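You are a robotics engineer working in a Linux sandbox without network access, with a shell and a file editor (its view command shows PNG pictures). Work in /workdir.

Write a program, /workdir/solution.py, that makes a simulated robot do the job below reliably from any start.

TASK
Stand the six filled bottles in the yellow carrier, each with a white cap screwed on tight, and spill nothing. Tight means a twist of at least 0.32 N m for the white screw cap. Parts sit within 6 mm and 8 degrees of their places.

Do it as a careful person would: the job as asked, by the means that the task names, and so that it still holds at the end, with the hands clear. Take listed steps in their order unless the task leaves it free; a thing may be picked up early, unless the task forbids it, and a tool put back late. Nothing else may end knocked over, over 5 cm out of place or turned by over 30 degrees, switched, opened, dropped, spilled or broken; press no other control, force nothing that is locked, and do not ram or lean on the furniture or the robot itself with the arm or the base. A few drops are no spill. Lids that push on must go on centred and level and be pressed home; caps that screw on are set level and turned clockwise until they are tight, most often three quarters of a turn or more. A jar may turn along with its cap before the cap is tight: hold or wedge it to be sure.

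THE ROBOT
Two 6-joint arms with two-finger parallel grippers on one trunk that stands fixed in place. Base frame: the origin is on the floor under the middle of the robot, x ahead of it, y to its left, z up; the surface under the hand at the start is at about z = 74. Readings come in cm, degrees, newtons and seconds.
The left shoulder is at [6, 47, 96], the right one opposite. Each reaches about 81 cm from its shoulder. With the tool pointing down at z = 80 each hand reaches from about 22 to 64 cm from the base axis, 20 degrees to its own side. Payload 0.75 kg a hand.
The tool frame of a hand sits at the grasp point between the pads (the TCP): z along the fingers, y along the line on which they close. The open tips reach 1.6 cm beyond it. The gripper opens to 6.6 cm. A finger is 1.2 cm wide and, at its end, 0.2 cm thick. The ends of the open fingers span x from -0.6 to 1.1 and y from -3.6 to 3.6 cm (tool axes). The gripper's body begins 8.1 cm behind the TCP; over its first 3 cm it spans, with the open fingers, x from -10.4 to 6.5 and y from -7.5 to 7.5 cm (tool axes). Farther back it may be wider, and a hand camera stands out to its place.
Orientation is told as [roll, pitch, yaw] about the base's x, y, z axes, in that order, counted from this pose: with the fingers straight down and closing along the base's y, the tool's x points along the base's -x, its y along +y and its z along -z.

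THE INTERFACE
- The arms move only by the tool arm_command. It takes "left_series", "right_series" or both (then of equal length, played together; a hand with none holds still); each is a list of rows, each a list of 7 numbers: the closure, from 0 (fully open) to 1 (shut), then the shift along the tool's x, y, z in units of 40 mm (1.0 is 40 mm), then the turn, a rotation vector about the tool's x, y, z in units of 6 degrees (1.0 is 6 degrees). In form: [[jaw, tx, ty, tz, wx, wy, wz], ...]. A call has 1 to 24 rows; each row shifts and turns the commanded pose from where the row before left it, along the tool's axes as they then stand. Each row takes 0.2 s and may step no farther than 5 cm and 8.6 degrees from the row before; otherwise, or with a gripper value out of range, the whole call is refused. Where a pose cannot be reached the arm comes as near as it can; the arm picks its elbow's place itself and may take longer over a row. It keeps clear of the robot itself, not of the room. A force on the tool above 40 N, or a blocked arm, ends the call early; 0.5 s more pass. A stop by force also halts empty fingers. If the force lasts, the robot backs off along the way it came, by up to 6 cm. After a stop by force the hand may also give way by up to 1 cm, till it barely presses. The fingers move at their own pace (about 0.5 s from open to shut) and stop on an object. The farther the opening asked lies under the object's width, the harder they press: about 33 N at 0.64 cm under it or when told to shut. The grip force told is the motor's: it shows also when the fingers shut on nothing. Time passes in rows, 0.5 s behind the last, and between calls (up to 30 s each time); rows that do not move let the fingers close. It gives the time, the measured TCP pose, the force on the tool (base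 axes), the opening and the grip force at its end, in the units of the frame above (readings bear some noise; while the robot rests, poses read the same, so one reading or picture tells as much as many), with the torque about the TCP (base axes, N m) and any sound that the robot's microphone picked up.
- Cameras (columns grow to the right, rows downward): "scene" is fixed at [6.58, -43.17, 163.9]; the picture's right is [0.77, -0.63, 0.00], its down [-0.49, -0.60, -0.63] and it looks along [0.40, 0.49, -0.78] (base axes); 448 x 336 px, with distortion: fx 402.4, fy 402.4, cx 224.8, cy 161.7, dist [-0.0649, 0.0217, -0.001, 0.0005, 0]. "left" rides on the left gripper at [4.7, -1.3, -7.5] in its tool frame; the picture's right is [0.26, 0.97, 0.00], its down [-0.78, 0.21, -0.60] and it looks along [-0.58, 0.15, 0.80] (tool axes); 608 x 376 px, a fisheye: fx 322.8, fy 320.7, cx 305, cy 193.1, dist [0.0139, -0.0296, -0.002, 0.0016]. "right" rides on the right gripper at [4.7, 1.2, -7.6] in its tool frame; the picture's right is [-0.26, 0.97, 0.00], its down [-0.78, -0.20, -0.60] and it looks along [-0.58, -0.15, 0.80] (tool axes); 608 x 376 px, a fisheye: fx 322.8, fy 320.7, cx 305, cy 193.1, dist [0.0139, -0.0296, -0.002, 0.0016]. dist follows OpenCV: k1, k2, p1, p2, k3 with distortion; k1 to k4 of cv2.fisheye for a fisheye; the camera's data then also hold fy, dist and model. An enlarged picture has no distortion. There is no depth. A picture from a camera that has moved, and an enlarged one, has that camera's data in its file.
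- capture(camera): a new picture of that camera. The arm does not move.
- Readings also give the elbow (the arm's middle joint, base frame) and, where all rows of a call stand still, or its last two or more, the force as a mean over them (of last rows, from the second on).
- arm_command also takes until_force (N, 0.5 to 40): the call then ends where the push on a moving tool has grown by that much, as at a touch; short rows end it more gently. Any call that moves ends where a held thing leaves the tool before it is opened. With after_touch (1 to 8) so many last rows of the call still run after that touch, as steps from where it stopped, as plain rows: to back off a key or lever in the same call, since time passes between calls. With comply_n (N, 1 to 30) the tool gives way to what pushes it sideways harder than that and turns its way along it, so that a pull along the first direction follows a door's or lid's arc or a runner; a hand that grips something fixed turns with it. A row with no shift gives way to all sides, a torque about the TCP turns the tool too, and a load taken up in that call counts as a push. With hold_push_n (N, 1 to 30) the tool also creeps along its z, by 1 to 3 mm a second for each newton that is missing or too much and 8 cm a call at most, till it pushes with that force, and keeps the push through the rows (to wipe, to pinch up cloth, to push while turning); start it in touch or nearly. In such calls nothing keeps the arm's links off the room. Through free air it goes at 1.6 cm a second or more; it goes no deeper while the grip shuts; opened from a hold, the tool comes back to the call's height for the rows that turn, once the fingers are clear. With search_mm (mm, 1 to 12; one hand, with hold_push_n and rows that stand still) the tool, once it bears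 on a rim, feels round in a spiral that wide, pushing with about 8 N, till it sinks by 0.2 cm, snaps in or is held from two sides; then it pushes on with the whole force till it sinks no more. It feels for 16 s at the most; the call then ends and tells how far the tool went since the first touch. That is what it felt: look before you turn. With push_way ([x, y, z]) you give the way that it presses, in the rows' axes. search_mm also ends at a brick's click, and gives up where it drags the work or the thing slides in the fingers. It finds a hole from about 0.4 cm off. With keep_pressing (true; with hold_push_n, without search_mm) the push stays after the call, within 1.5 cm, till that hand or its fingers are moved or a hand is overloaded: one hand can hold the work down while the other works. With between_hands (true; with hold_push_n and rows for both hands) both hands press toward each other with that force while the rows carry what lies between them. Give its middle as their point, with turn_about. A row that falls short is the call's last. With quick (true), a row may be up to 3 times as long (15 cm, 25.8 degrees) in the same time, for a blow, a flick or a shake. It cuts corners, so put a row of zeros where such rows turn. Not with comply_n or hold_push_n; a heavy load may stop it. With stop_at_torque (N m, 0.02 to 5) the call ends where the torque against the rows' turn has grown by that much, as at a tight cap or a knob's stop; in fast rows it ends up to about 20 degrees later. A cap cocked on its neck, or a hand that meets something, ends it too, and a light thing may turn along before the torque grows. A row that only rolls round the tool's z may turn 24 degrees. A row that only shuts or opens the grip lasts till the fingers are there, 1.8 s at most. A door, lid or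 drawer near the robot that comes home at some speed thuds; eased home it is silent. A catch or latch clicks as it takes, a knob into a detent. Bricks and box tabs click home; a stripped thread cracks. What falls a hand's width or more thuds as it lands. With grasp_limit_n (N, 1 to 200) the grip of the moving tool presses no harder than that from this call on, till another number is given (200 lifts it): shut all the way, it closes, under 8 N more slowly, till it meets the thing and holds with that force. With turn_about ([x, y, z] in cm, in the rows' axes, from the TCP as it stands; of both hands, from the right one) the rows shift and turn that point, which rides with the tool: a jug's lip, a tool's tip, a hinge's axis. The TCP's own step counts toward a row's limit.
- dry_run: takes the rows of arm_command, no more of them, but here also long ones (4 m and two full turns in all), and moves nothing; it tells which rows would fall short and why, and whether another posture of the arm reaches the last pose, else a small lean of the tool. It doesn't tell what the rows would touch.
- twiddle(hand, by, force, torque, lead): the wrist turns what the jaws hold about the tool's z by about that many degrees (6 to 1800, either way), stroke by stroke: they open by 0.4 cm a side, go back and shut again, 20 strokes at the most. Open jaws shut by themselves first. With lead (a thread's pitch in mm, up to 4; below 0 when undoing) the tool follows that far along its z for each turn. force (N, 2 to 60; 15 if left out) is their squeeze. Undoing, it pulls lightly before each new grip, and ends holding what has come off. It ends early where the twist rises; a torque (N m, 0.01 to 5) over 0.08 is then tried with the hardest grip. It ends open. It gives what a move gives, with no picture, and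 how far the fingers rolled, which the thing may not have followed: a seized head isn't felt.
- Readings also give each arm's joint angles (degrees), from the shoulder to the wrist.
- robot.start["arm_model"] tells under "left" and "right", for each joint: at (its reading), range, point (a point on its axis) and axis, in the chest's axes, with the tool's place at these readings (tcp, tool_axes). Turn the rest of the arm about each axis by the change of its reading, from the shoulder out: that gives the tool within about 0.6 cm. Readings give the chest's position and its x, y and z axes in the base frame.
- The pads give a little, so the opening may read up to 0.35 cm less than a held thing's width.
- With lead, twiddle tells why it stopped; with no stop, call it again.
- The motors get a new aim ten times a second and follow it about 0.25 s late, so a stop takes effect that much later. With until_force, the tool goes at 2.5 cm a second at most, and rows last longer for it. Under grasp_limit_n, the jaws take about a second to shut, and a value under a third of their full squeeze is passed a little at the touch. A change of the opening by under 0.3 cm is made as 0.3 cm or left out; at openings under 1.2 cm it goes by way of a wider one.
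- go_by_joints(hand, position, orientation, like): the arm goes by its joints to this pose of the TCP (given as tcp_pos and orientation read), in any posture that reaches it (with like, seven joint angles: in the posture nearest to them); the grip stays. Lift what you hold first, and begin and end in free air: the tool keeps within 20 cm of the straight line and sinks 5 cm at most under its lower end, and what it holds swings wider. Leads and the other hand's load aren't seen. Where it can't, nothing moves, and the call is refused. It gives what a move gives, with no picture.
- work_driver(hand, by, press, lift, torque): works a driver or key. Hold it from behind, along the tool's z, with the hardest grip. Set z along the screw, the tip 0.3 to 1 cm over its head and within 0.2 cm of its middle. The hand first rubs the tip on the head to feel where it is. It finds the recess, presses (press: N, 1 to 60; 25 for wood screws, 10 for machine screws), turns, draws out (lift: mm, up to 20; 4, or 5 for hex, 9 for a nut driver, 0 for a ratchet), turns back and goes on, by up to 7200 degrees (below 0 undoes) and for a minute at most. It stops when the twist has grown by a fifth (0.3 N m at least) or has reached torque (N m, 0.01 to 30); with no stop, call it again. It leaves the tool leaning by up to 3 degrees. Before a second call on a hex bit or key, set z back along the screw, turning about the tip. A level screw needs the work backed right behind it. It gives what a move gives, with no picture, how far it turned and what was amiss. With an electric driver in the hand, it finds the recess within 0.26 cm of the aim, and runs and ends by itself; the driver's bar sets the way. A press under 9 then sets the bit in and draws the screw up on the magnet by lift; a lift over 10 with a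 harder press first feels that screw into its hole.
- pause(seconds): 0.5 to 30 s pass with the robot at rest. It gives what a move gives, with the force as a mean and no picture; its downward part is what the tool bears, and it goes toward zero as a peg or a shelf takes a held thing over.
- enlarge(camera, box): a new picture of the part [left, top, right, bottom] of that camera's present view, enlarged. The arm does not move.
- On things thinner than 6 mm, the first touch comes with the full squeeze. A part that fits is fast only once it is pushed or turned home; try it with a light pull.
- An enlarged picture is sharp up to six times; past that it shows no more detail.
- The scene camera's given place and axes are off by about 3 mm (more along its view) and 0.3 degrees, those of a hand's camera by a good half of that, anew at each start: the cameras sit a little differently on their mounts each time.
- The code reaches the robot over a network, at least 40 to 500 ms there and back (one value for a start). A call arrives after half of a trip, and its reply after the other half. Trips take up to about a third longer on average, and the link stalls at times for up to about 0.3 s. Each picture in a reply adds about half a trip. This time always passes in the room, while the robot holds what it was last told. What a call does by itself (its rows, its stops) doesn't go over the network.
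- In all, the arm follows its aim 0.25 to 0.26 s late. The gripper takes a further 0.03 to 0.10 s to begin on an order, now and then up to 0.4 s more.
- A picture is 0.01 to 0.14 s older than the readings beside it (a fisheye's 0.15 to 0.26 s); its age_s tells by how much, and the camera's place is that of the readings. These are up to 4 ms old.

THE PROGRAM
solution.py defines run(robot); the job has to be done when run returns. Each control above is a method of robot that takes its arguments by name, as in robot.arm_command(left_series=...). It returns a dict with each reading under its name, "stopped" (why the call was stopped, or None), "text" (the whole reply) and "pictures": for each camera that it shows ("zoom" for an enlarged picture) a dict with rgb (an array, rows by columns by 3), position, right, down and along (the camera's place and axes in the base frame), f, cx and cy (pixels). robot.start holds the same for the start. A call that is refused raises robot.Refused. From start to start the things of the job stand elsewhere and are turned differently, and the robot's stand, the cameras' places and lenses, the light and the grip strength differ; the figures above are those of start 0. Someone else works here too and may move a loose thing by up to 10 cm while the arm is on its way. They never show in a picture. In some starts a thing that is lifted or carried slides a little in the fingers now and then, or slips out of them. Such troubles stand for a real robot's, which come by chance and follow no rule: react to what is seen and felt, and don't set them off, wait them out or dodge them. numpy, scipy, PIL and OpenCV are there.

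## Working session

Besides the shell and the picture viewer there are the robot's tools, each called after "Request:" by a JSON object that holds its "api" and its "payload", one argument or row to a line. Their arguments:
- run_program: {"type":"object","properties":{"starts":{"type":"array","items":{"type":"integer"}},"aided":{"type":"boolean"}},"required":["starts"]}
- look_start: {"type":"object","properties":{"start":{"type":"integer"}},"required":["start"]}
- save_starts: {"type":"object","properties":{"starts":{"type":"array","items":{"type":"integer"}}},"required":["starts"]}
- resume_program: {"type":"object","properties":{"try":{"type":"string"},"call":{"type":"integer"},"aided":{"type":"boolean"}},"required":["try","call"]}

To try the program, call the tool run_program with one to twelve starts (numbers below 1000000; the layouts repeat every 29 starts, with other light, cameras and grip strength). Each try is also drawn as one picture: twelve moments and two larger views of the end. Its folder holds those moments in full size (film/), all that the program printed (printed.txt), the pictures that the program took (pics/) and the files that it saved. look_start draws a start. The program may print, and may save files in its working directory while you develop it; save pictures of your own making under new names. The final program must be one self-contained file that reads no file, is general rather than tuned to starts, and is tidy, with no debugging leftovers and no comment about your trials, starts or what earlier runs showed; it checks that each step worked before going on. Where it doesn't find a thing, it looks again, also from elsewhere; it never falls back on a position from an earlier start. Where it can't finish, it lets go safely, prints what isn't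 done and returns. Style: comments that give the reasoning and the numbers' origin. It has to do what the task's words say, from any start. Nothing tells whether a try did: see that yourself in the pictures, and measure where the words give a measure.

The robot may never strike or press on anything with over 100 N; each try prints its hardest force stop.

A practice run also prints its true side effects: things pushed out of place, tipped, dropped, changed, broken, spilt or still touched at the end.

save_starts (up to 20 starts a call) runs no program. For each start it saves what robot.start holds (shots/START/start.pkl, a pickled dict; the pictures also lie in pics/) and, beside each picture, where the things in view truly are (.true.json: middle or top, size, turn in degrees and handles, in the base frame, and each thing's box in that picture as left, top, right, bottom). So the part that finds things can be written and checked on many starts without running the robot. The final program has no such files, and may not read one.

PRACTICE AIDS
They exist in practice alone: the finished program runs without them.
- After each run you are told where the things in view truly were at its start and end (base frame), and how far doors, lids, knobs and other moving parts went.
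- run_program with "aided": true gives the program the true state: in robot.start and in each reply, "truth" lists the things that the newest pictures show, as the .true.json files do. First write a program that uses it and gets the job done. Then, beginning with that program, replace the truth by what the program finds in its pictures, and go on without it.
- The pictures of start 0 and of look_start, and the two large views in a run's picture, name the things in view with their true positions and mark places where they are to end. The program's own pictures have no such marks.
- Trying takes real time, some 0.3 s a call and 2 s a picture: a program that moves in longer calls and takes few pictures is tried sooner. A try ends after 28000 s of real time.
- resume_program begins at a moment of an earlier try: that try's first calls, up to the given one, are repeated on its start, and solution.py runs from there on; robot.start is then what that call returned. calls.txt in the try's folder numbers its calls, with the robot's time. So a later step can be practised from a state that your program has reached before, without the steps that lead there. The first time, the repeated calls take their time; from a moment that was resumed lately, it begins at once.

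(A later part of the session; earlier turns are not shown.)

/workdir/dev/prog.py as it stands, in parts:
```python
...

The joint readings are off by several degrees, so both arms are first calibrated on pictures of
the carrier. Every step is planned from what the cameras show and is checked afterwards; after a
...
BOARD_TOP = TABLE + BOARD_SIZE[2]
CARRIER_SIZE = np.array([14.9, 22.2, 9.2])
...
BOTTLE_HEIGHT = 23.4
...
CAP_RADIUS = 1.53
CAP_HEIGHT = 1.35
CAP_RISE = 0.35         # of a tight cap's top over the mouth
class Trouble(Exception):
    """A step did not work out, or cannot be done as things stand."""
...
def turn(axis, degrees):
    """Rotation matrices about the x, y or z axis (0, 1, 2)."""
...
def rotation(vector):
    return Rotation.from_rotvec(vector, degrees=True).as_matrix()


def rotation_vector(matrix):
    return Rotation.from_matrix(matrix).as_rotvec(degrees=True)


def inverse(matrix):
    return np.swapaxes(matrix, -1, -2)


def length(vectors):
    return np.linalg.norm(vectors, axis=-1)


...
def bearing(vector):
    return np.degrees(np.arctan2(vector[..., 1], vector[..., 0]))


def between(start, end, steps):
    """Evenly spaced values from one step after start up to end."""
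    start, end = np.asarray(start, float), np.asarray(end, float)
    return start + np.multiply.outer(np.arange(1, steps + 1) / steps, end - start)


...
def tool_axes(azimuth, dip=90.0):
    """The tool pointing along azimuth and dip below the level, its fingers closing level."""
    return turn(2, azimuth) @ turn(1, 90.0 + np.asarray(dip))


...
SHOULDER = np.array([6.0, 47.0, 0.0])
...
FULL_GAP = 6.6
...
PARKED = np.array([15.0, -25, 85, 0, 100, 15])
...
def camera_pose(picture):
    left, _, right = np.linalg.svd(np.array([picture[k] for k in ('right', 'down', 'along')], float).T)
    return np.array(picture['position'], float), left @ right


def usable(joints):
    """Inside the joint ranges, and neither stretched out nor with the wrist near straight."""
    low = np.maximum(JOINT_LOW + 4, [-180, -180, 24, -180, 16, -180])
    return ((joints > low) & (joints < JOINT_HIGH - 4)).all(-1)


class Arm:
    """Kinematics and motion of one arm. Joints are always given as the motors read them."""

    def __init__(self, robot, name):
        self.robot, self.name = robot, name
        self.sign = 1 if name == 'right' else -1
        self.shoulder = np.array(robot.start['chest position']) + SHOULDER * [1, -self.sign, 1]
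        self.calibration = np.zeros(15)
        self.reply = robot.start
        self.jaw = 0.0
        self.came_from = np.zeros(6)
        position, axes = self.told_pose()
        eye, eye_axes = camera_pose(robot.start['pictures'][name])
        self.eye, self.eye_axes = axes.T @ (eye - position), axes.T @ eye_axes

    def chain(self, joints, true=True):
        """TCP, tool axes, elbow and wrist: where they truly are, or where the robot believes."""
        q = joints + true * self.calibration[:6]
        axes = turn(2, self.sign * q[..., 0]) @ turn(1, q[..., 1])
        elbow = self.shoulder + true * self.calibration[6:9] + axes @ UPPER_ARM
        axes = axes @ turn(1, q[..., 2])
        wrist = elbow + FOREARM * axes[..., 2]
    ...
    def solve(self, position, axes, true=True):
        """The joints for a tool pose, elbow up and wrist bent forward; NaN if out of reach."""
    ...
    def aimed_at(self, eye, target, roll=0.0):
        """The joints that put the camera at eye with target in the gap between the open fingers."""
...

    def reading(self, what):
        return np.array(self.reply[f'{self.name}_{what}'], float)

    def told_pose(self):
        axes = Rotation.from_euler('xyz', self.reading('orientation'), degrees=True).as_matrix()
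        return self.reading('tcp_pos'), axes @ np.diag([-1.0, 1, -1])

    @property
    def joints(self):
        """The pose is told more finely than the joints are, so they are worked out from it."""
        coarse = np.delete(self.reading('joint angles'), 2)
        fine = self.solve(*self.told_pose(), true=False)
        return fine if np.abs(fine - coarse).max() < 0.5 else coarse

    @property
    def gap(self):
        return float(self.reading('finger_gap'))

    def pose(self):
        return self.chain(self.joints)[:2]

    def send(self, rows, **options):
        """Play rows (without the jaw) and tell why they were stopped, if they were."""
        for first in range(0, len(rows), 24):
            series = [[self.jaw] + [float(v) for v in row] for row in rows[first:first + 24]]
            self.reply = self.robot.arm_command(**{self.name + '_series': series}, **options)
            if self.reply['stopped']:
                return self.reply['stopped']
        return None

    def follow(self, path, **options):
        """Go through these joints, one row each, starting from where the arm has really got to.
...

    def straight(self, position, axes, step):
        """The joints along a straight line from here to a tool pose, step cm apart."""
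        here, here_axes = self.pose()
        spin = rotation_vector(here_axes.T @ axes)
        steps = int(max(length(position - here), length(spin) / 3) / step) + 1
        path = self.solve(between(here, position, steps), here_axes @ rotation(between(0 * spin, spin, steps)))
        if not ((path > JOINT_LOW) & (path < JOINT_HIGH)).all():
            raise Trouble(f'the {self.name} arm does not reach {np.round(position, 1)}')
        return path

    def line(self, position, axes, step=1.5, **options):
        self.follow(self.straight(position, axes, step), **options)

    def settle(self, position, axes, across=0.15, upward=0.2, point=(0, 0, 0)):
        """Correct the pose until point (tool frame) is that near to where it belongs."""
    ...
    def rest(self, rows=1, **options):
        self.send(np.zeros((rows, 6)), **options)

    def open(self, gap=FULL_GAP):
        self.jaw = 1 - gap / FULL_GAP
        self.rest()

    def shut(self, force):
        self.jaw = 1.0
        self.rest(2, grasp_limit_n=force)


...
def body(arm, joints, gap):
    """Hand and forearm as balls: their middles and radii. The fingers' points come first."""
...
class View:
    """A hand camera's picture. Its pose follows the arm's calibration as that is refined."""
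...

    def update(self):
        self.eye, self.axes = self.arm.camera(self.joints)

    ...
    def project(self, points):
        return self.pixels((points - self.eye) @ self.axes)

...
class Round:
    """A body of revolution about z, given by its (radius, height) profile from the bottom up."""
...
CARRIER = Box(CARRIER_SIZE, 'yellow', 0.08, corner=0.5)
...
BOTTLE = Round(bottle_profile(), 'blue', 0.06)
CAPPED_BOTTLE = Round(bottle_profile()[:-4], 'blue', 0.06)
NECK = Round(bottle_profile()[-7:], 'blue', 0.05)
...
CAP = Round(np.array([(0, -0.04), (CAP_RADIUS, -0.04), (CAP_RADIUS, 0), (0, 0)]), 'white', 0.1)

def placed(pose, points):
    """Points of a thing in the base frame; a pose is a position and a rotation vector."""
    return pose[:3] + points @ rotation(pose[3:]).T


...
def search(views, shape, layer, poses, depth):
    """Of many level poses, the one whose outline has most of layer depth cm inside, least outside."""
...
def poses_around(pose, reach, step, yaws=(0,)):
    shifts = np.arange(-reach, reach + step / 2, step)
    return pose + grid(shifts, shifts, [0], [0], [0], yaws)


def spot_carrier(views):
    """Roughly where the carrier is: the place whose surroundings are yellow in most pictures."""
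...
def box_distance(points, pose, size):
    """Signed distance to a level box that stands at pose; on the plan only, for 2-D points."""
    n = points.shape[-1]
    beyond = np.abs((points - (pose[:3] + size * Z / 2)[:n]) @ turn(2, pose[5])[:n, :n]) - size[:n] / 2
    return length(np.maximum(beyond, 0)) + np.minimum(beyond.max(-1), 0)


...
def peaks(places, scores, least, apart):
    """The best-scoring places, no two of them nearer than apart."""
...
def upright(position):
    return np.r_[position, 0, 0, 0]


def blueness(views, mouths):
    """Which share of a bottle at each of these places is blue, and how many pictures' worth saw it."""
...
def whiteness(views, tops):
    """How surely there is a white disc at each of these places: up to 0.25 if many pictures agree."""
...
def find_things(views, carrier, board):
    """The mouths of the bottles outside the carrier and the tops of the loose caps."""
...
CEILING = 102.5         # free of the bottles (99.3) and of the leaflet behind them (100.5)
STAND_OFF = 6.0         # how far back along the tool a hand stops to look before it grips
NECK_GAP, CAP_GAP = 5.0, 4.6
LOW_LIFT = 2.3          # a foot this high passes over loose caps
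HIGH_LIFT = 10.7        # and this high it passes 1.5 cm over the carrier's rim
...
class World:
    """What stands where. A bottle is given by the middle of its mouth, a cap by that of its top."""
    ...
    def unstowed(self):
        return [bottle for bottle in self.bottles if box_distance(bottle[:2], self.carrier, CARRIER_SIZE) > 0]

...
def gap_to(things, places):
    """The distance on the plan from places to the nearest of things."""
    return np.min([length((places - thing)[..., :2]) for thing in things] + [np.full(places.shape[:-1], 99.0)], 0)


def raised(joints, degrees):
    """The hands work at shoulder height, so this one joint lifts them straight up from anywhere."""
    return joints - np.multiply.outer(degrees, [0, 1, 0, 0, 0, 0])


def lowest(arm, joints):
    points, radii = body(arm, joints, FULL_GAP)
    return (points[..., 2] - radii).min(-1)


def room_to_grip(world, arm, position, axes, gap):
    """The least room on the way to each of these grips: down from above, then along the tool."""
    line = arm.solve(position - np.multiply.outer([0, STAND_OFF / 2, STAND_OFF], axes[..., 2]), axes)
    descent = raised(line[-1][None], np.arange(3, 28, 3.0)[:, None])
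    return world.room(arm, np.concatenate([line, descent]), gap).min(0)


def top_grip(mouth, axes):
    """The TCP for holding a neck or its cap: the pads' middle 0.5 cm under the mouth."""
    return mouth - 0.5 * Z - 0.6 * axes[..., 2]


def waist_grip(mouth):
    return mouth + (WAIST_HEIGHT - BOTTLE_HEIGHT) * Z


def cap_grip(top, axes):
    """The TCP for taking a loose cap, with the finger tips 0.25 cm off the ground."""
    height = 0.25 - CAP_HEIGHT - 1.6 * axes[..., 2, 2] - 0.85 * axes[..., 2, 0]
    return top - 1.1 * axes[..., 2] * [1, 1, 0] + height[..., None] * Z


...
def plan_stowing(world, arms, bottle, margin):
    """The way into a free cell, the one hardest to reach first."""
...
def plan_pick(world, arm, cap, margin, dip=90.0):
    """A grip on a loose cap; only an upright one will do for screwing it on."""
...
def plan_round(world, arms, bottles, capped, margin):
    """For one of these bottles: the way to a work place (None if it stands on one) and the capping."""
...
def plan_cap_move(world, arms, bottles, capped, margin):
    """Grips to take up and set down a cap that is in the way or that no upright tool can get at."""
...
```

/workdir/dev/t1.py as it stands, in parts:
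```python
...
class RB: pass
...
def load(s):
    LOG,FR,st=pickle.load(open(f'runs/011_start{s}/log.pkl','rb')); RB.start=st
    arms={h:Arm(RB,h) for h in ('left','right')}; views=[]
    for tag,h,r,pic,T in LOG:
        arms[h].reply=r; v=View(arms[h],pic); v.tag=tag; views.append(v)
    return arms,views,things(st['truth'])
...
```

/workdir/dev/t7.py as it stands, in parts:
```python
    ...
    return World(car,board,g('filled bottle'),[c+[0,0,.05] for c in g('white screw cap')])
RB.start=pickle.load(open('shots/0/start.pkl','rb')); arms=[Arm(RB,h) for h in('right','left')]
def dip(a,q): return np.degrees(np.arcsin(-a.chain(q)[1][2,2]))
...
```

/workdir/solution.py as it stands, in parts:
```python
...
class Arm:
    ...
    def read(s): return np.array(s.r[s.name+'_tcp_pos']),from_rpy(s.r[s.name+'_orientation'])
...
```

```bash
cd /workdir; python - <<'E'
p='dev/src/b_arm.py'; s=open(p).read()
s=s.replace('''class Arm:
    """Kinematics and motion of one arm. Joints are always given as the motors read them."""

    def __init__(self, robot, name):
        self.robot, self.name = robot, name
        self.sign = 1 if name == 'right' else -1
        self.shoulder = np.array(robot.start['chest position']) + SHOULDER * [1, -self.sign, 1]
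        self.calibration = np.zeros(15)
        self.reply = robot.start
        self.jaw = 0.0
        self.came_from = np.zeros(6)
        position, axes = self.told_pose()
        eye, eye_axes = camera_pose(robot.start['pictures'][name])
''','''class Link:
    """The robot's controls, and the newest of its readings."""

    def __init__(self, robot):
        self.robot, self.readings = robot, dict(robot.start)

    def call(self, control, **arguments):
        try:
            reply = getattr(self.robot, control)(**arguments)
        except self.robot.Refused as refusal:
            raise Trouble(f'{control} was refused: {refusal}') from None
        self.readings.update(reply)
        return reply


class Arm:
    """Kinematics and motion of one arm. Joints are always given as the motors read them."""

    def __init__(self, link, name):
        self.link, self.name = link, name
        self.sign = 1 if name == 'right' else -1
        self.shoulder = np.array(link.readings['chest position']) + SHOULDER * [1, -self.sign, 1]
        self.calibration = np.zeros(15)
        self.jaw = 0.0
        self.came_from = np.zeros(6)
        position, axes = self.told_pose()
        eye, eye_axes = camera_pose(link.readings['pictures'][name])
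''')
s=s.replace("self.reply[f'{self.name}_{what}']","self.link.readings[f'{self.name}_{what}']")
s=s.replace('''            self.reply = self.robot.arm_command(**{self.name + '_series': series}, **options)
            if self.reply['stopped']:
                return self.reply['stopped']
''','''            stopped = self.link.call('arm_command', **{self.name + '_series': series}, **options)['stopped']
            if stopped:
                return stopped
''')
s=s.replace('''    def straight(self''','''    def glide(self, *stations, step=4.0):
        """Go from station to station by the joints, at most step cm or twice as many degrees a row."""
        path, start = [], self.joints
        for joints in stations:
            position, axes = self.chain(np.vstack([start, between(start, joints, 12)]))[:2]
            turns = length(rotation_vector(inverse(axes[:-1]) @ axes[1:]))
            far = max(12 * length(np.diff(position, axis=0)).max(), 6 * turns.max(), np.abs(joints - start).max() / 3)
            if far > 0.1:
                path += [*between(start, joints, int(far / step) + 1), joints]   # a rest keeps the corner
            start = joints
        if path:
            self.follow(path)

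    def straight(self''')
s=s.replace('''    def pose(self):''','''    @property
    def holding(self):
        return self.jaw == 1 and self.gap > 2

    def pose(self):''')
open(p,'w').write(s)
p='dev/src/c_vision.py'; s=open(p).read()
s=s.replace('''    def update(self):''','''    def hide(self, arm):
        """Leave out what the other arm covers."""
        points, radii = body(arm, arm.joints, arm.gap)
        sizes = self.picture['f'] * np.maximum(radii, 1.7) / length(points - self.eye)
        for pixel, size in zip(self.project(points).astype(int), sizes.astype(int)):
            cv2.circle(self.hidden, pixel.tolist(), int(size), 1, -1)

    def update(self):''')
s=s.replace('''

def placed(''','''HELD_CAP = Round(np.array([(0, -CAP_HEIGHT), (CAP_RADIUS, -CAP_HEIGHT), (CAP_RADIUS, 0), (0, 0)]), 'white', 0.06)


def placed(''')
open(p,'w').write(s)
p='dev/src/d_find.py'; s=open(p).read()
s+='''

def has_cap(views, mouth):
    return whiteness(views, poses_around(upright(mouth + CAP_RISE * Z), 0.8, 0.4)[:, :3]).max() > 0.07


def find_carrier(views, last):
    """The carrier where it was, or wherever near there it fits the pictures better."""
    moved = search(views, CARRIER, 'is yellow', poses_around(last, 11, 1, np.arange(-30, 31, 10)), 1.0)
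    fits = [fit(views, [CARRIER], guess, [2, 2, 0, 0, 0, 5]) for guess in (last, moved)]
    return max(fits, key=lambda found: found[1].mean())[0]


'''
open(p,'w').write(s)
p='dev/t1.py'; s=open(p).read()
s=s.replace("arms={h:Arm(RB,h) for h in ('left','right')}","link=Link(RB); arms={h:Arm(link,h) for h in ('left','right')}").replace("arms[h].reply=r;","link.readings.update(r);")
open(p,'w').write(s)
p='dev/t7.py'; s=open(p).read(); s=s.replace("Arm(RB,h)","Arm(Link(RB),h)"); open(p,'w').write(s)
E
cat > dev/src/f_job.py <<'E'
# ----------------------------------------------------------------------------------- the job

# Places of the right hand's camera and its roll; the left hand's are the mirror image. The first
# set turns every joint widely while the carrier stays in sight, as the calibration needs.
CARRIER_VIEWS = [((22, -5, 114), 0), ((24, 6, 116), 50), ((21, 4, 118), 150), ((26, -24, 118), 140),
                 ((40, -20, 116), 30), ((30, -31, 116), -100), ((54, -39, 116), -110)]
SIDE_VIEWS = [(30, -44, 126), (22, -18, 126), (32, -12, 121)]

BOTTLE_SQUEEZE = 17     # holds over 0.5 N m at the waist; the thin wall gives way at about 25 N
CAP_SQUEEZE = 200       # no limit
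TIGHT_TWIST = 0.48      # N m: half again the 0.32 asked for, as the reading includes friction
LOAD_SAG = 1.1          # how far a hand sinks under a full bottle


class Job:
    def __init__(self, robot):
        self.link = Link(robot)
        self.arms = [Arm(self.link, 'right'), Arm(self.link, 'left')]
        self.world = None
        self.capped = []        # the capped bottles outside the carrier
        self.tight = False      # whether the cap last put on was felt to be tight
        self.filled = set()     # the cells that hold a bottle

    def other(self, arm):
        return self.arms[arm is self.arms[0]]

    # ---- getting about

    def travel(self, arm, goal):
        """Up, across above everything, and down to goal."""
        start, end = overhead(arm, arm.joints), overhead(arm, goal)
        for extra in (0, 5, 10, 18, 30):
            if lowest(arm, raised(between(start, end, 24), extra)).min() > CEILING - 0.5:
                break
        arm.glide(raised(start, extra), raised(end, extra), goal)

    def park(self, arm, roll=PARKED[5]):
        self.travel(arm, np.r_[PARKED[:5], roll])

    def let_go(self, arm, gap):
        """Open and draw the fingers back along the tool."""
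        arm.open(gap)
        position, axes = arm.pose()
        arm.line(position - STAND_OFF * axes[:, 2], axes)

    def approach(self, arm, position, axes, gap=None):
        """Stop short of a grip and give the picture from there. It looks before it goes down, too."""
        near = arm.solve(position - STAND_OFF * axes[:, 2], axes)
        above = overhead(arm, near)
        self.travel(arm, above)
        if gap:
            arm.open(gap)
        if near[1] - above[1] > 4:
            self.check(self.look(arm))
        arm.glide(near, step=2.5)
        return self.check(self.look(arm))

    # ---- looking

    def look(self, arm):
        self.link.call('pause', seconds=0.5)    # a picture is up to 0.26 s old
        view = View(arm, self.link.call('capture', camera=arm.name)['pictures'][arm.name])
        view.hide(self.other(arm))
        return view

    def look_from(self, arm, eye, target, roll=0):
        """A list with the view from eye (mirrored for the left hand); empty if that is out of reach."""
        joints = arm.aimed_at(np.multiply(eye, [1, arm.sign, 1]), target, arm.sign * roll)
        if not usable(joints):
            return []
        self.travel(arm, joints)
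        return [self.look(arm)]

    def look_over(self, arm, target):
        """A view from the arm's own side and from about 45 degrees above."""
        for back, aside in ((22, 18), (14, 26), (24, 6)):
            eye = max(target[0] - back, 20), min(arm.sign * target[1] - aside, 4), 116
            for view in self.look_from(arm, eye, target):
                return view
        raise Trouble(f'the {arm.name} hand cannot look at {np.round(target)}')

    def check(self, view):
        """Stop if a bottle that this picture should show is not there."""
        blue, seen = blueness([view], np.reshape(self.world.bottles, (-1, 3)))
        if ((seen > 0.4) & (blue < 0.45)).any():
            raise Trouble('a bottle is not where it was')
        return view

    def sweep(self, arm, carrier):
        """Views of the arm's side of the table and of the strip in front of the carrier."""
        side = carrier[0] - 4, np.clip(carrier[1] - 23 * arm.sign, -32, 32), 82
        views = [view for eye in SIDE_VIEWS for view in self.look_from(arm, eye, side)]
        return views + self.look_from(arm, (22, -5, 120), (carrier[0] - 12, carrier[1], 76))

    def circle(self, arm, carrier):
        return [view for eye, roll in CARRIER_VIEWS for view in self.look_from(arm, eye, carrier[:3] + 5 * Z, roll)]

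    def calibrate(self):
        """Calibrate both arms and take stock."""
        for arm in self.arms:
            self.park(arm)
        views, carrier = [], upright([48, 0, BOARD_TOP])     # only where to look first
        for arm in self.arms:
            for eye, roll in CARRIER_VIEWS:
                views += self.look_from(arm, eye, carrier[:3] + 5 * Z, roll)
                spotted = spot_carrier(views)
                carrier = carrier if spotted is None else spotted
            views += self.sweep(arm, carrier)
            self.park(arm)
        carrier, board, support = calibrate(self.arms, views, carrier)
        if np.median(support) < 0.4:
            raise Trouble('the carrier is not found')
        self.take_stock(views, carrier, board)

    def survey(self, thorough):
        views = []
        for arm in self.arms:
            views += self.sweep(arm, self.world.carrier)
            if thorough:
                views += self.circle(arm, self.world.carrier)
            self.park(arm)
        self.take_stock(views, find_carrier(views, self.world.carrier), self.world.board)

    def take_stock(self, views, carrier, board):
        bottles, caps = find_things(views, carrier, board)
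        self.capped = [bottle for bottle in bottles if has_cap(views, bottle)]
        self.world = World(carrier, board, bottles, caps)
        cells = self.world.cells()
        self.filled |= {i for i, cell in enumerate(cells) if has_cap(views, cell)}
        self.world.bottles += [cells[i] for i in self.filled]

    # ---- caps

    def take_cap(self, grip):
        arm, axes = grip.arm, grip.axes
        view = self.approach(arm, cap_grip(grip.thing, axes), axes, CAP_GAP)
        pose, support = fit([view], [CAP], upright(grip.thing), [1, 1, 0, 0, 0, 0], (14, 8, 4, 2.5))
        if support[0] < 0.4:
            raise Trouble('the cap is not where it was')
        position = cap_grip(pose[:3], axes)
        arm.line(position - 1.5 * axes[:, 2], axes)
        arm.line(position, axes, 0.8)
        arm.settle(position, axes, 0.12, 0.15)
        arm.shut(CAP_SQUEEZE)
        if abs(arm.gap - 3.0) < 0.3:
            self.world = self.world.moved(grip.thing)
            arm.line(position - STAND_OFF * axes[:, 2], axes, 1.0)
        if abs(arm.gap - 3.0) >= 0.3:
            self.let_go(arm, CAP_GAP)
            raise Trouble('the cap is not in the fingers')

    def put_cap(self, grip):
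        arm, axes = grip.arm, grip.axes
        position = cap_grip(grip.thing, axes)
        self.approach(arm, position, axes)
        arm.line(position + Z, axes)
        arm.line(position, axes, 0.5)
        self.let_go(arm, CAP_GAP)
        self.park(arm)

    # ---- carrying

    def carry(self, plan):
        """Take a bottle by its neck or its cap and stand it at the plan's goal."""
        arm, bottle = plan.arm, plan.bottle
        capped = any(bottle is other for other in self.capped)
        axes = arm.chain(plan.path[0])[1]
        view = self.approach(arm, top_grip(bottle, axes), axes, NECK_GAP)
        pose, support = fit([view], [CAPPED_BOTTLE if capped else BOTTLE], upright(bottle),
                            [0.3, 0.3, 0, 0, 0, 0], (14, 8, 4, 2.5))
        if support[0] < 0.15:
            raise Trouble('the bottle is not where it was')
        position = top_grip(pose[:3], axes)
        arm.line(position, axes, 1.2)
        arm.settle(position, axes)
        arm.shut(CAP_SQUEEZE if capped else BOTTLE_SQUEEZE)
        if abs(arm.gap - (3.0 if capped else 2.55)) > 0.3:
            self.let_go(arm, NECK_GAP)
            raise Trouble('the bottle is not in the fingers')
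        self.world = self.world.moved(bottle)
        try:
            lifted = arm.chain(plan.path[0])[0]
            arm.line(lifted + LOAD_SAG * Z, axes, 0.8)
            arm.settle(lifted, axes, 0.3, 0.4)
            arm.follow(plan.path)
            if box_distance(plan.goal[:2], self.world.carrier, CARRIER_SIZE) < 0:
                self.lower_into_cell(plan)
            else:
                axes = arm.chain(plan.path[-1])[1]
                self.set_down(arm, top_grip(plan.goal, axes), axes)
        except Trouble:
            self.bring_back(plan, position)
            raise
        self.world.bottles.append(plan.goal)
        self.let_go(arm, NECK_GAP)

    def set_down(self, arm, position, axes):
        """Lower the held bottle till the ground bears it: the hand then stays up though told to sink."""
        arm.line(position + 0.8 * Z, axes, 0.8)
        arm.settle(position + 0.8 * Z, axes, 0.25, 0.4)
        arm.line(position - LOAD_SAG * Z, axes, 0.4)
        if not arm.holding:
            raise Trouble('the bottle has slipped out')
        if arm.pose()[0][2] - position[2] > 1.5:
            raise Trouble('something is under the bottle')

    def bring_back(self, plan, position):
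        """After a trouble, return along the way that was clear and leave the bottle where it stood."""
        arm = plan.arm
        if arm.holding:
            positions, axes = arm.chain(plan.path)[:2]
            nearest = length((positions - arm.pose()[0])[:, :2]).argmin()
            arm.line(positions[nearest], axes[nearest], 0.8)
            arm.settle(positions[nearest], axes[nearest], 0.3, 0.4)
            arm.follow(plan.path[nearest::-1])
            self.set_down(arm, position, axes[0])
        self.let_go(arm, NECK_GAP)

    def aim_at_cell(self, plan):
        """With the other hand's camera: where the TCP belongs over the cell, and how the foot hangs."""
        arm, carrier = plan.arm, self.world.carrier
        position, axes = arm.pose()
        mouth = position - top_grip(np.zeros(3), axes)
        view = self.look_over(self.other(arm), plan.goal - 13 * Z)
        seen, support = fit([view], [CARRIER], carrier, [0.4, 0.4, 0, 0, 0, 1], (6, 4, 2.5))
        if support[0] < 0.25:
            raise Trouble('the carrier is not where it was')
        cell = placed(seen, (plan.goal - carrier[:3]) @ rotation(carrier[3:]))
        pose, support = fit([view], [CAPPED_BOTTLE], upright(mouth), [0.15, 0.15, 0.15, 1, 1, 0], (12, 7, 4, 2.5))
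        if support[0] < 0.2:
            raise Trouble('the bottle does not hang as it should')
        foot = placed(pose, -BOTTLE_HEIGHT * Z)
        return position + (cell - pose[:3]), (foot - pose[:3]) * [1, 1, 0]

    def lower_into_cell(self, plan):
        """Bring the foot over the cell and lower it in stages, feeling for the rim and the dividers."""
        arm = plan.arm
        over, axes = arm.chain(plan.path[-1])[:2]
        for _ in range(3):
            arm.settle(over, axes, 0.25, 0.3)
            home, hang = self.aim_at_cell(plan)
            entry = np.r_[(home - hang)[:2], over[2]]
            arm.settle(entry, axes, 0.15, 0.3)
            for depth in (3.5, 7.0):
                arm.line(entry - depth * Z, axes, 0.6)
                if arm.pose()[0][2] > entry[2] - depth + 0.9:
                    break
            else:
                return self.set_down(arm, home, axes)
            arm.line(entry, axes, 0.8)
        raise Trouble('the bottle does not go into the cell')

    # ---- capping

    def hold(self, grip):
        """Take the bottle by its waist without shifting it, and give the place of its mouth."""
        arm, axes = grip.arm, grip.axes
        shape = CAPPED_BOTTLE if any(grip.thing is other for other in self.capped) else BOTTLE
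        view = self.check(self.look_over(arm, grip.thing - 10 * Z))
        pose, support = fit([view], [shape], upright(grip.thing), [1, 1, 0, 0, 0, 0], (12, 7, 4, 2.5))
        if support[0] < 0.3:
            raise Trouble('the bottle is not where it was')
        view = self.approach(arm, waist_grip(pose[:3]), axes, FULL_GAP)
        pose, support = fit([view], [shape], pose, [0.15, 0.15, 0, 0, 0, 0], (14, 8, 4, 2.5))
        if support[0] < 0.1:
            raise Trouble('the bottle is not where it was')
        position = waist_grip(pose[:3])
        arm.settle(position - STAND_OFF * axes[:, 2], axes, 0.25, 0.4)
        arm.line(position, axes, 1.0)
        arm.settle(position, axes, 0.15, 0.3)
        arm.shut(BOTTLE_SQUEEZE)
        if not 4.3 < arm.gap < 5.6:
            raise Trouble('the bottle is not in the fingers')
        return pose[:3]

    def set_cap(self, arm, mouth, axes):
        """Press the held cap onto the neck; give the mouth's height and the cap's top in the tool frame."""
        for _ in range(3):
            # From here the camera sees the mouth just past the held cap.
            beside = mouth - axes @ [2.0, 0, 6.0]
            self.travel(arm, arm.solve(beside, axes))
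            arm.settle(beside, axes, 0.25, 0.4)
            if not arm.holding:
                raise Trouble('the cap has slipped out')
            view = self.look(arm)
            position, now = arm.pose()
            pose, support = fit([view], [NECK], upright(mouth), [0.5, 0.5, 0.1, 0, 0, 0], (12, 7, 4, 2.5))
            mouth = pose[:3]
            cap, cap_support = fit([view], [HELD_CAP], np.r_[position + 0.5 * now[:, 2], 0, 0, 0],
                                   [0.1, 0.1, 0.05, 0, 0, 0], (8, 5, 3, 2.5))
            top = (cap[:3] - position) @ now
            level = mouth + CAP_HEIGHT * Z - axes @ top      # the TCP with the cap's rim at the mouth
            arm.line(level + 1.5 * Z, axes, 1.0)
            arm.line(level + 0.6 * Z, axes, 0.5)
            arm.settle(level + 0.6 * Z, axes, 0.09, 0.25, top)
            arm.line(level - 0.2 * Z, axes, 0.3)
            arm.rest(8, hold_push_n=5)
            if level[2] - arm.pose()[0][2] > 0.4:            # it sinks 0.75 cm before it meets the thread
                return mouth, top
            arm.line(level + 3 * Z, axes, 1.0)
        raise Trouble('the cap does not go onto the neck')

    def twist(self, capper):
        """The torque on the cap, as both hands feel it."""
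        return (capper.reading('torque')[2] - self.other(capper).reading('torque')[2]) / 2

    def roll(self, arm, degrees, step, **options):
        """Roll the tool clockwise (seen from above); give how far it went and whether it was stopped."""
        before, rows = arm.joints[5], int(abs(degrees) / step) + 1
        stopped = arm.send(np.tile([0, 0, 0, 0, 0, degrees / rows / 6], (rows, 1)), **options)
        return arm.sign * (arm.joints[5] - before), stopped

    def wind_back(self, arm, degrees):
        """Let go of the cap, roll back and take it again at the same place."""
        position = arm.pose()[0]
        arm.open(CAP_GAP)
        self.roll(arm, -degrees, 22)
        axes = tool_axes(bearing(-arm.pose()[1][:, 0]))
        arm.settle(position, axes, 0.12, 0.15)
        arm.shut(CAP_SQUEEZE)
        if abs(arm.gap - 3.0) > 0.3:
            raise Trouble('the cap is not in the fingers')
        return arm.pose()[0][2] - position[2]

    def screw(self, arm, mouth, top):
        """Turn the cap in strokes till it seats, then in small steps till it is tight."""
        turned, over_top = 0, top[2]
        while turned < 900:
            free = 165 - arm.sign * arm.joints[5]
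            if free < 50:
                over_top += self.wind_back(arm, 240)
                continue
            # A stop takes effect 0.25 s late, so the turn slows where the seat may come.
            stroke, step = (min(free, 240 - turned), 12) if turned < 220 else (min(free, 140), 6)
            went, stopped = self.roll(arm, stroke, step, hold_push_n=5, stop_at_torque=0.15)
            turned += went
            if not stopped:
                continue
            if 165 - arm.sign * arm.joints[5] < 50:
                over_top += self.wind_back(arm, 120)
            twists = []
            while len(twists) < 16 and max(twists + [0]) < TIGHT_TWIST:
                arm.send([[0, 0, 0, 0, 0, 0.5], [0] * 6, [0] * 6])
                twists.append(self.twist(arm))
                if len(twists) > 5 and max(twists) < 0.15:
                    break
            if max(twists) > 0.15:
                break
            turned += 3 * len(twists)
        else:
            raise Trouble('the cap does not take the thread')
        if arm.pose()[0][2] - over_top - mouth[2] > CAP_RISE + 0.45:
            raise Trouble('the cap is cocked')
        if max(twists) < 0.4:
            raise Trouble('the cap slips before it is tight')

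    def cap_bottle(self, plan):
        capper, holder, bottle = plan.capper, plan.hold.arm, plan.hold.thing
        # Rolled this far back, the wrist has over 300 degrees left for the first stroke.
        axes = tool_axes(bearing(bottle - capper.shoulder) + 150)
        if plan.pick:
            self.take_cap(plan.pick)
            self.park(capper, -150 * capper.sign)
        try:
            mouth = self.hold(plan.hold)
            try:
                mouth, top = self.set_cap(capper, mouth, axes) if plan.pick else self.regrip_cap(capper, mouth, axes)
                try:
                    self.screw(capper, mouth, top)
                finally:
                    self.let_go(capper, CAP_GAP)
            finally:
                self.park(capper)
        finally:
            if holder.jaw:
                self.let_go(holder, FULL_GAP)
            self.park(holder)
        mouth = np.r_[mouth[:2], bottle[2]]
        self.world, self.capped, self.tight = self.world.moved(bottle, mouth), [mouth], True

    def regrip_cap(self, arm, mouth, axes):
        """Take hold of a cap that already sits on the neck."""
        view = self.approach(arm, mouth + Z, axes, CAP_GAP)
        pose, support = fit([view], [CAP], upright(mouth + 0.6 * Z), [0.5, 0.5, 0.3, 0, 0, 0], (14, 8, 4, 2.5))
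        if support[0] < 0.4:
            raise Trouble('the cap is not on the neck')
        position = pose[:3] + 0.5 * Z
        arm.line(position, axes, 1.0)
        arm.settle(position, axes, 0.12, 0.15)
        arm.shut(CAP_SQUEEZE)
        return mouth, np.array([0, 0, arm.pose()[0][2] - pose[2]])

    # ---- the whole

    def stow(self):
        for margin in MARGINS:
            plan = plan_stowing(self.world, self.arms, self.capped[0], margin)
            if plan:
                self.carry(plan)
                self.filled.add(length(self.world.cells() - plan.goal).argmin())
                self.capped, self.tight = [], False
                return True
        return False

    def step(self):
        """Do the next thing that the table calls for."""
        for arm in self.arms:
            if arm.holding:
                return self.put_cap(plan_cap_return(self.world, arm))
        if self.capped and self.tight and self.stow():
            return
        bottles, capped = self.capped[:1] or self.world.unstowed(), bool(self.capped)
        for margin in MARGINS:
            plan = plan_round(self.world, self.arms, bottles, capped, margin)
            if plan:
                carry, capping = plan
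                if carry:
                    self.carry(carry)
                    self.park(carry.arm)
                    self.capped = [carry.goal] if capped else []
                if not (capped and self.tight):
                    self.cap_bottle(capping)
                self.stow()
                return
            grips = plan_cap_move(self.world, self.arms, bottles, capped, margin)
            if grips:
                self.take_cap(grips[0])
                return self.put_cap(grips[1])
        raise Trouble('no way to go on is found')

    def work(self):
        self.calibrate()
        troubles = 0
        while len(self.filled) < 6 and troubles < 3:
            try:
                self.step()
            except Trouble as trouble:
                print('Looking again:', trouble)
                troubles += 1
            for arm in self.arms:
                self.park(arm)
            self.survey(False)


def run(robot):
    Job(robot).work()
E
python - <<'E'
p='/workdir/dev/src/e_plan.py'; s=open(p).read()
s=s.replace('''def room_to_grip(''','''def overhead(arm, joints):
    """These joints, raised just enough to be above everything."""
    options = raised(joints, np.arange(0, 60, 2.0))
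    return options[np.argmax(lowest(arm, options) > CEILING)]


def room_to_grip(''')
s=s.replace("LOW_LIFT = 2.3 ","MARGINS = 1.2, 0.6      # room to keep round a hand: a generous one, and one for tight places\nLOW_LIFT = 2.3 ")
s+='''def plan_cap_return(world, arm):
    """Where to set down a cap that is left in the upright hand."""
    spots, room = world.spots(2.0, CAP_RADIUS, CAP_HEIGHT)
    ease = np.minimum(room, 4) + np.minimum(gap_to(world.bottles, spots), 15)
    for spot in peaks(spots, ease, -np.inf, 3.0):
        grip = plan_pick(world, arm, spot, MARGINS[0])
        if grip:
            return grip
    raise Trouble('there is no room to set the cap down')


'''
open(p,'w').write(s)
E
cat > dev/z_dev.py <<'E'


# ======================= development tail (not part of the program)
import pickle, time, sys, traceback, zlib
np.set_printoptions(precision=2, suppress=True, linewidth=220)
DEV = dict(job=None, n=0, pics=[], t0=time.time(), rounds=99, truth=True, count=0, keep=None, last=None)
_LOG = open('log.txt', 'w')
def log(*a):
    j = DEV['job']
    print(f"{j.link.readings.get('clock', 0):6.1f} #{DEV['n']:<4d}" if j else '', *a, file=_LOG, flush=True)
def where(depth=2):
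    names = [f.name for f in traceback.extract_stack()[:-depth] if f.name not in ('w', '<module>', '<listcomp>', 'run', 'work', 'step', '_call')]
    return '.'.join(names[-3:])
_call0 = Link.call
def _call(self, control, **k):
    t = time.time(); r = _call0(self, control, **k); DEV['n'] += 1
    if 'truth' in r and control == 'capture': DEV['last'] = r['truth'] if isinstance(r['truth'], list) else r['truth']['things']
    if control == 'arm_command':
        a = [a for a in DEV['job'].arms if a.name + '_series' in k][0]; p, R = a.pose()
        extra = [l for l in r['text'].split('\n') if not l.startswith(('left_', 'right_', 'chest', 'clock', 'left j', 'right j'))]
        o = {x: v for x, v in k.items() if 'series' not in x}
        log(' ', where(), a.name[0], len(k[a.name + '_series']), o or '', 'p', p, 'z', R[:, 2].round(3), 'q', a.joints.round(1), 'F', a.reading('force'), 'Tz', a.reading('torque')[2], DEV['job'].other(a).reading('torque')[2], 'gap', a.gap, a.reading('grasp_force'), extra or '', f'{time.time()-t:.0f}s')
    return r
Link.call = _call
def gauge(p):
    c, t = DEV['gauge']
    return np.r_[c[:2] + turn(2, c[5])[:2, :2] @ (np.array(p[:2]) - t[:2]), p[2]]
def truths(name, near, n=1):
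    T = [t for t in DEV['last'] or [] if t['name'] == name]
    if not T or 'gauge' not in DEV: return 'none'
    t = min(T, key=lambda t: length(gauge(t['centre']) - near))
    return f"{name[-6:]} {gauge(t['centre'])} top {t['foot_top_z'][1]} tilt {t['tilt']} yaw {t['yaw']}"
def peek(tag, near):
    j = DEV['job']
    if 'truth' not in j.link.robot.start or not DEV['truth']: return
    j.link.call('capture', camera='scene')
    log('TRUTH', tag, truths('filled bottle', near - 11.7 * Z), '|', truths('white screw cap', near))
_look0 = Job.look
def _look(self, arm):
    v = _look0(self, arm); tag = where(); v.index = len(DEV['pics'])
    pic = {k: x for k, x in v.picture.items() if k != 'rgb'}
    DEV['pics'].append(dict(tag=tag, n=DEV['n'], arm=arm.name, pic=pic, readings={k: x for k, x in self.link.readings.items() if k not in ('pictures', 'truth', 'text')}, truth=DEV['last'], world=self.world and dict(vars(self.world)), fits=[]))
    log('LOOK', v.index, tag, arm.name)
    return v
Job.look = _look
_fit0 = fit
def fit(views, shapes, expected, spread, *a, **k):
    pose, sup = _fit0(views, shapes, expected, spread, *a, **k)
    if len(views) == 1:
        name = [n for n, x in globals().items() if x is shapes[0]][0]
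        DEV['pics'][views[0].index]['fits'].append((name, np.array(expected), pose, sup))
        log('FIT', where(), name, pose, 'moved', (pose - expected), 'sup', sup, '' if name == 'CARRIER' else truths('white screw cap', pose[:3]) if name.endswith('CAP') else truths('filled bottle', pose[:3] - 11.7 * Z))
    return pose, sup
_check0 = Job.check
def _check(self, view):
    b, s = blueness([view], np.reshape(self.world.bottles, (-1, 3))); log('CHECK', b[s > .2], s[s > .2])
    return _check0(self, view)
Job.check = _check
def dump():
    j = DEV['job']
    pickle.dump(dict(pics=DEV['pics'], cal={a.name: a.calibration for a in j.arms}, eye={a.name: (a.eye, a.eye_axes, a.shoulder) for a in j.arms}, gauge=DEV.get('gauge')), open('log.pkl', 'wb'))
_stock0 = Job.take_stock
def _stock(self, views, carrier, board):
    _stock0(self, views, carrier, board)
    if 'gauge' not in DEV:
        T = [t for p in DEV['pics'] for t in p['truth'] or [] if t['name'] == 'bottle carrier']
        if T: DEV['gauge'] = carrier.copy(), np.array(T[0]['centre'])
        for a in self.arms: log('CAL', a.name, a.calibration.round(3).tolist())
    log('STOCK', carrier, 'bottles', np.round(self.world.unstowed(), 1).tolist(), 'capped', len(self.capped), 'filled', sorted(map(int, self.filled)), 'caps', np.round(self.world.caps, 1).tolist()); dump()
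Job.take_stock = _stock
class Enough(Exception): pass
def wrap(name, after=None):
    f = getattr(Job, name)
    def w(self, *a):
        log('>>', name, *[np.round(getattr(x, k), 1) for x in a for k in ('thing', 'bottle', 'goal') if hasattr(x, k)])
        try: r = f(self, *a)
        except Trouble as t:
            log('TROUBLE', name, t); raise
        if after: after(self, a, r)
        return r
    setattr(Job, name, w)
wrap('take_cap'); wrap('put_cap'); wrap('stow'); wrap('survey'); wrap('cap_bottle')
wrap('carry', lambda j, a, r: peek('carried', a[0].goal))
wrap('hold', lambda j, a, r: peek('held', r))
wrap('set_cap', lambda j, a, r: peek('set', r[0]))
wrap('screw', lambda j, a, r: peek('screwed', a[1]))
wrap('aim_at_cell', lambda j, a, r: log('AIM', r))
def _after_step(j, a, r):
    DEV['count'] += 1
    if DEV['count'] >= DEV['rounds']: raise Enough
wrap('step', _after_step)
_init0 = Job.__init__
def _init(self, robot):
    _init0(self, robot); DEV['job'] = self
Job.__init__ = _init
_run0 = run
def run(robot):
    try: _run0(robot)
    except Enough: pass
    except Exception: log(traceback.format_exc()); print(traceback.format_exc()[-600:])
    finally:
        dump(); print('filled', len(DEV['job'].filled), 'real', round(time.time() - DEV['t0']))
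E
cat > dev/mk.sh <<'E'
#!/bin/bash
# usage: mk.sh "python lines to append"
cd /workdir; bash dev/build.sh; cat dev/prog.py dev/z_dev.py > solution.py; echo "$1" >> solution.py; python -m pyflakes solution.py 2>/dev/null | head; python -c "import ast;ast.parse(open('solution.py').read())"
E
bash dev/mk.sh "DEV['rounds']=1"; head -5 runs/011_start1/calls.txt; ls runs/011_start1 runs/011_start1/pics | head -20
```

```text
1 1.6 s arm_command
2 2.3 s go_by_joints
3 4.7 s arm_command
4 6.1 s arm_command
5 6.9 s go_by_joints
runs/011_start1:
calls.txt
film
film.png
log.pkl
pics
printed.txt
solution.py

runs/011_start1/pics:
000_left.json
000_left.png
000_right.json
000_right.png
000_scene.json
000_scene.png
011_right.json
011_right.png
014_right.json
014_right.png
```

Request:
{"api": "run_program", "payload": {
  "starts": [1,3,7,10],
  "aided": true
}}

```text
start 1: the program ran to its end; ended at 398 s after 240 calls; force stops 0; side effects: six cap is still touched; picture: runs/012_start1/film.png
truly, at the start (base frame, cm): filled bottle middle [61.9, 15.5, 86.7], turned -132.0 degrees; filled bottle middle [57.6, 33.5, 85.7], turned 105.0 degrees; filled bottle middle [49.6, 16.0, 86.7], turned -90.0 degrees; filled bottle middle [59.6, -21.5, 86.7], turned -90.0 degrees; filled bottle middle [56.6, -31.0, 86.7], turned -90.0 degrees; filled bottle middle [46.2, -25.0, 86.7], turned 116.0 degrees; white screw cap middle [34.4, 12.4, 75.7], turned -165.0 degrees; white screw cap middle [43.8, 7.3, 75.7], turned -117.0 degrees; white screw cap middle [34.7, 3.3, 75.7], turned 123.0 degrees; white screw cap middle [36.3, 18.4, 75.7], turned 69.0 degrees; white screw cap middle [36.5, -3.7, 75.7], turned -91.0 degrees; white screw cap middle [43.1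, -13.5, 75.7], turned -103.0 degrees; grey work board middle [49.1, -4.0, 74.5], turned -90.0 degrees; bottle carrier middle [54.6, -4.0, 79.6], turned -90.0 degrees; blue water sample middle [49.6, -39.5, 75.4], turned -178.0 degrees
truly, at the end (base frame, cm): filled bottle middle [61.9, 15.5, 86.7], turned -132.0 degrees; filled bottle middle [57.6, 33.5, 85.7], turned 105.0 degrees; filled bottle middle [45.9, 15.4, 86.7], turned -92.0 degrees; filled bottle middle [59.6, -21.5, 86.7], turned -90.0 degrees; filled bottle middle [56.6, -31.0, 86.7], turned -90.0 degrees; filled bottle middle [46.2, -25.0, 86.7], turned 116.0 degrees; white screw cap middle [34.4, 12.4, 75.7], turned -165.0 degrees; white screw cap middle [43.8, 7.3, 75.7], turned -117.0 degrees; white screw cap middle [34.7, 3.3, 75.7], turned 123.0 degrees; white screw cap middle [36.3, 18.4, 75.7], turned 69.0 degrees; white screw cap middle [30.4, 40.5, 121.2], turned 1.0 degrees; white screw cap middle [43.1, -13.5, 75.7], turned -103.0 degrees
truly, parts that move: brown sample box left front ear turns from 90 (shut) to 0 (open) degrees: -0 at the start, -0 to -0 on the way, -0 at the end; brown sample box left side turns from 90 (shut) to 0 (open) degrees: 0 at the start, 0 to 0 on the way, 0 at the end; brown sample box left back ear turns from 90 (shut) to 0 (open) degrees: 0 at the start, 0 to 0 on the way, 0 at the end; brown sample box left lid wing turns from 90 (shut) to 0 (open) degrees: 0 at the start, 0 to 0 on the way, 0 at the end
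Looking again: the cap does not go onto the neck
Looking again: a bottle is not where it was
Looking again: a bottle is not where it was
filled 0 real 632

start 3: the program ran to its end; ended at 343 s after 184 calls; force stops 0; side effects: none; picture: runs/012_start3/film.png
truly, at the start (base frame, cm): filled bottle middle [51.5, 18.7, 86.7], turned -16.0 degrees; filled bottle middle [54.9, 29.1, 86.7], turned 155.0 degrees; filled bottle middle [32.6, 1.2, 86.7], turned -154.0 degrees; filled bottle middle [54.6, -16.5, 86.7], turned -90.0 degrees; filled bottle middle [51.6, -26.0, 86.7], turned -90.0 degrees; filled bottle middle [44.6, -19.0, 86.7], turned -90.0 degrees; white screw cap middle [30.9, 17.7, 75.7], turned 57.0 degrees; white screw cap middle [30.0, 26.8, 75.7], turned -56.0 degrees; white screw cap middle [30.4, -23.4, 75.7], turned -105.0 degrees; white screw cap middle [32.4, 10.6, 75.7], turned -11.0 degrees; white screw cap middle [29.3, -17.8, 75.7], turned -169.0 degrees; white screw cap middle [34.1, -11.9, 75.7], turned -126.0 degrees; grey work board middle [44.1, 1.0, 74.5], turned -90.0 degrees; bottle carrier middle [49.6, 1.0, 79.6], turned -90.0 degrees; blue water sample middle [44.7, -34.5, 75.4], turned -178.0 degrees; brown sample box left front ear middle [35.9, -43.2, 74.1], turned to -0.0 degrees (shut 90.0, open 0.0)
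truly, at the end (base frame, cm): filled bottle middle [51.5, 18.7, 86.7], turned -16.0 degrees; filled bottle middle [54.9, 29.1, 86.7], turned 155.0 degrees; filled bottle middle [32.4, -5.9, 86.7], turned -156.0 degrees; filled bottle middle [54.6, -16.5, 86.7], turned -90.0 degrees; filled bottle middle [51.6, -26.0, 86.7], turned -89.0 degrees; filled bottle middle [44.8, -18.9, 86.7], turned -86.0 degrees; white screw cap middle [30.9, 17.7, 75.7], turned 57.0 degrees; white screw cap middle [30.0, 26.8, 75.7], turned -56.0 degrees; white screw cap middle [30.4, -23.4, 75.7], turned -105.0 degrees; white screw cap middle [32.4, 10.6, 75.7], turned -11.0 degrees; white screw cap middle [39.0, -28.1, 75.7], turned 95.0 degrees; white screw cap middle [34.1, -11.9, 75.7], turned -126.0 degrees
truly, parts that move: brown sample box left front ear turns from 90 (shut) to 0 (open) degrees: -0 at the start, -0 to -0 on the way, -0 at the end; brown sample box left side turns from 90 (shut) to 0 (open) degrees: 0 at the start, 0 to 0 on the way, 0 at the end; brown sample box left back ear turns from 90 (shut) to 0 (open) degrees: 0 at the start, 0 to 0 on the way, 0 at the end; brown sample box left lid wing turns from 90 (shut) to 0 (open) degrees: 0 at the start, 0 to 0 on the way, 0 at the end
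Looking again: the cap does not go onto the neck
filled 0 real 560

start 7: the program ran to its end; ended at 354 s after 184 calls; force stops 0; side effects: none; picture: runs/012_start7/film.png
truly, at the start (base frame, cm): filled bottle middle [49.6, 13.5, 86.7], turned -90.0 degrees; filled bottle middle [53.3, 26.6, 86.7], turned 64.0 degrees; filled bottle middle [42.9, 22.2, 86.7], turned 95.0 degrees; filled bottle middle [45.7, -21.0, 86.7], turned 140.0 degrees; filled bottle middle [46.6, -31.0, 86.7], turned -90.0 degrees; filled bottle middle [36.3, -24.4, 86.7], turned 93.0 degrees; white screw cap middle [28.6, 15.5, 75.7], turned -54.0 degrees; white screw cap middle [36.0, 22.9, 75.7], turned -106.0 degrees; white screw cap middle [28.1, -18.9, 75.7], turned -135.0 degrees; white screw cap middle [53.9, -20.0, 75.7], turned 23.0 degrees; white screw cap middle [33.7, -12.5, 75.7], turned -63.0 degrees; white screw cap middle [26.7, -24.9, 75.7], turned -126.0 degrees; bottle carrier middle [44.6, -4.0, 79.6], turned -90.0 degrees; blue water sample middle [39.6, -39.5, 75.4], turned -178.0 degrees; grey work board middle [39.1, -4.0, 74.5], turned -90.0 degrees; brown sample box left side middle [39.9, -48.2, 74.1], turned to 0.0 degrees (shut 90.0, open 0.0)
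truly, at the end (base frame, cm): filled bottle middle [49.6, 13.5, 86.7], turned -90.0 degrees; filled bottle middle [53.3, 26.6, 86.7], turned 64.0 degrees; filled bottle middle [42.7, 19.6, 86.7], turned 92.0 degrees; filled bottle middle [45.7, -21.0, 86.7], turned 140.0 degrees; filled bottle middle [46.6, -31.0, 86.7], turned -90.0 degrees; filled bottle middle [36.3, -24.4, 86.7], turned 93.0 degrees; white screw cap middle [25.8, 3.0, 75.7], turned 144.0 degrees; white screw cap middle [36.0, 22.9, 75.7], turned -107.0 degrees; white screw cap middle [28.1, -18.9, 75.7], turned -135.0 degrees; white screw cap middle [53.9, -20.0, 75.7], turned 23.0 degrees; white screw cap middle [33.7, -12.5, 75.7], turned -63.0 degrees; white screw cap middle [26.7, -24.9, 75.7], turned -126.0 degrees
truly, parts that move: brown sample box left side turns from 90 (shut) to 0 (open) degrees: 0 at the start, 0 to 0 on the way, 0 at the end; brown sample box left front ear turns from 90 (shut) to 0 (open) degrees: -0 at the start, -0 to -0 on the way, -0 at the end; brown sample box left back ear turns from 90 (shut) to 0 (open) degrees: 0 at the start, 0 to 0 on the way, 0 at the end; brown sample box left lid wing turns from 90 (shut) to 0 (open) degrees: 0 at the start, 0 to 0 on the way, 0 at the end
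Looking again: the cap does not go onto the neck
filled 0 real 557

start 10: the program ran to its end; ended at 566 s after 304 calls; force stops 0; side effects: six cap is still touched; picture: runs/012_start10/film.png
truly, at the start (base frame, cm): filled bottle middle [59.6, 8.5, 86.7], turned -90.0 degrees; filled bottle middle [58.4, 20.4, 86.7], turned 163.0 degrees; filled bottle middle [48.6, 16.4, 86.7], turned -4.0 degrees; filled bottle middle [60.7, -24.8, 86.7], turned 92.0 degrees; filled bottle middle [59.4, -35.4, 86.7], turned -25.0 degrees; filled bottle middle [46.8, -34.7, 86.7], turned -38.0 degrees; white screw cap middle [35.2, 15.7, 75.7], turned -93.0 degrees; white screw cap middle [39.9, 13.0, 75.7], turned 85.0 degrees; white screw cap middle [53.8, -24.9, 75.7], turned 140.0 degrees; white screw cap middle [36.3, -15.2, 75.7], turned -67.0 degrees; white screw cap middle [40.7, 1.3, 75.7], turned 4.0 degrees; white screw cap middle [45.3, -26.5, 75.7], turned 84.0 degrees; grey work board middle [49.1, -9.0, 74.5], turned -90.0 degrees; bottle carrier middle [54.6, -9.0, 79.6], turned -90.0 degrees; blue water sample middle [49.6, -44.5, 75.4], turned -178.0 degrees
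truly, at the end (base frame, cm): filled bottle middle [59.6, 8.5, 86.7], turned -90.0 degrees; filled bottle middle [58.4, 20.4, 86.7], turned 163.0 degrees; filled bottle middle [45.8, 16.7, 86.7], turned 2.0 degrees; filled bottle middle [60.7, -24.8, 86.7], turned 92.0 degrees; filled bottle middle [59.4, -35.4, 86.7], turned -25.0 degrees; filled bottle middle [46.8, -34.7, 86.7], turned -38.0 degrees; white screw cap middle [35.2, 15.7, 75.7], turned -93.0 degrees; white screw cap middle [39.9, 13.0, 75.7], turned 85.0 degrees; white screw cap middle [53.8, -24.9, 75.7], turned 140.0 degrees; white screw cap middle [36.3, -15.2, 75.7], turned -67.0 degrees; white screw cap middle [30.3, 40.5, 121.4], turned 29.0 degrees; white screw cap middle [45.3, -26.5, 75.7], turned 84.0 degrees
truly, parts that move: brown sample box left front ear turns from 90 (shut) to 0 (open) degrees: -0 at the start, -0 to -0 on the way, -0 at the end; brown sample box left side turns from 90 (shut) to 0 (open) degrees: 0 at the start, 0 to 0 on the way, 0 at the end; brown sample box left back ear turns from 90 (shut) to 0 (open) degrees: 0 at the start, 0 to 0 on the way, 0 at the end
Looking again: the cap does not go onto the neck
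Looking again: the left arm was stopped: stopped in row 1 (left hand): the held thing left the tool; the commanded pose is now the measured one
Looking again: the cap does not go onto the neck
filled 0 real 882
```

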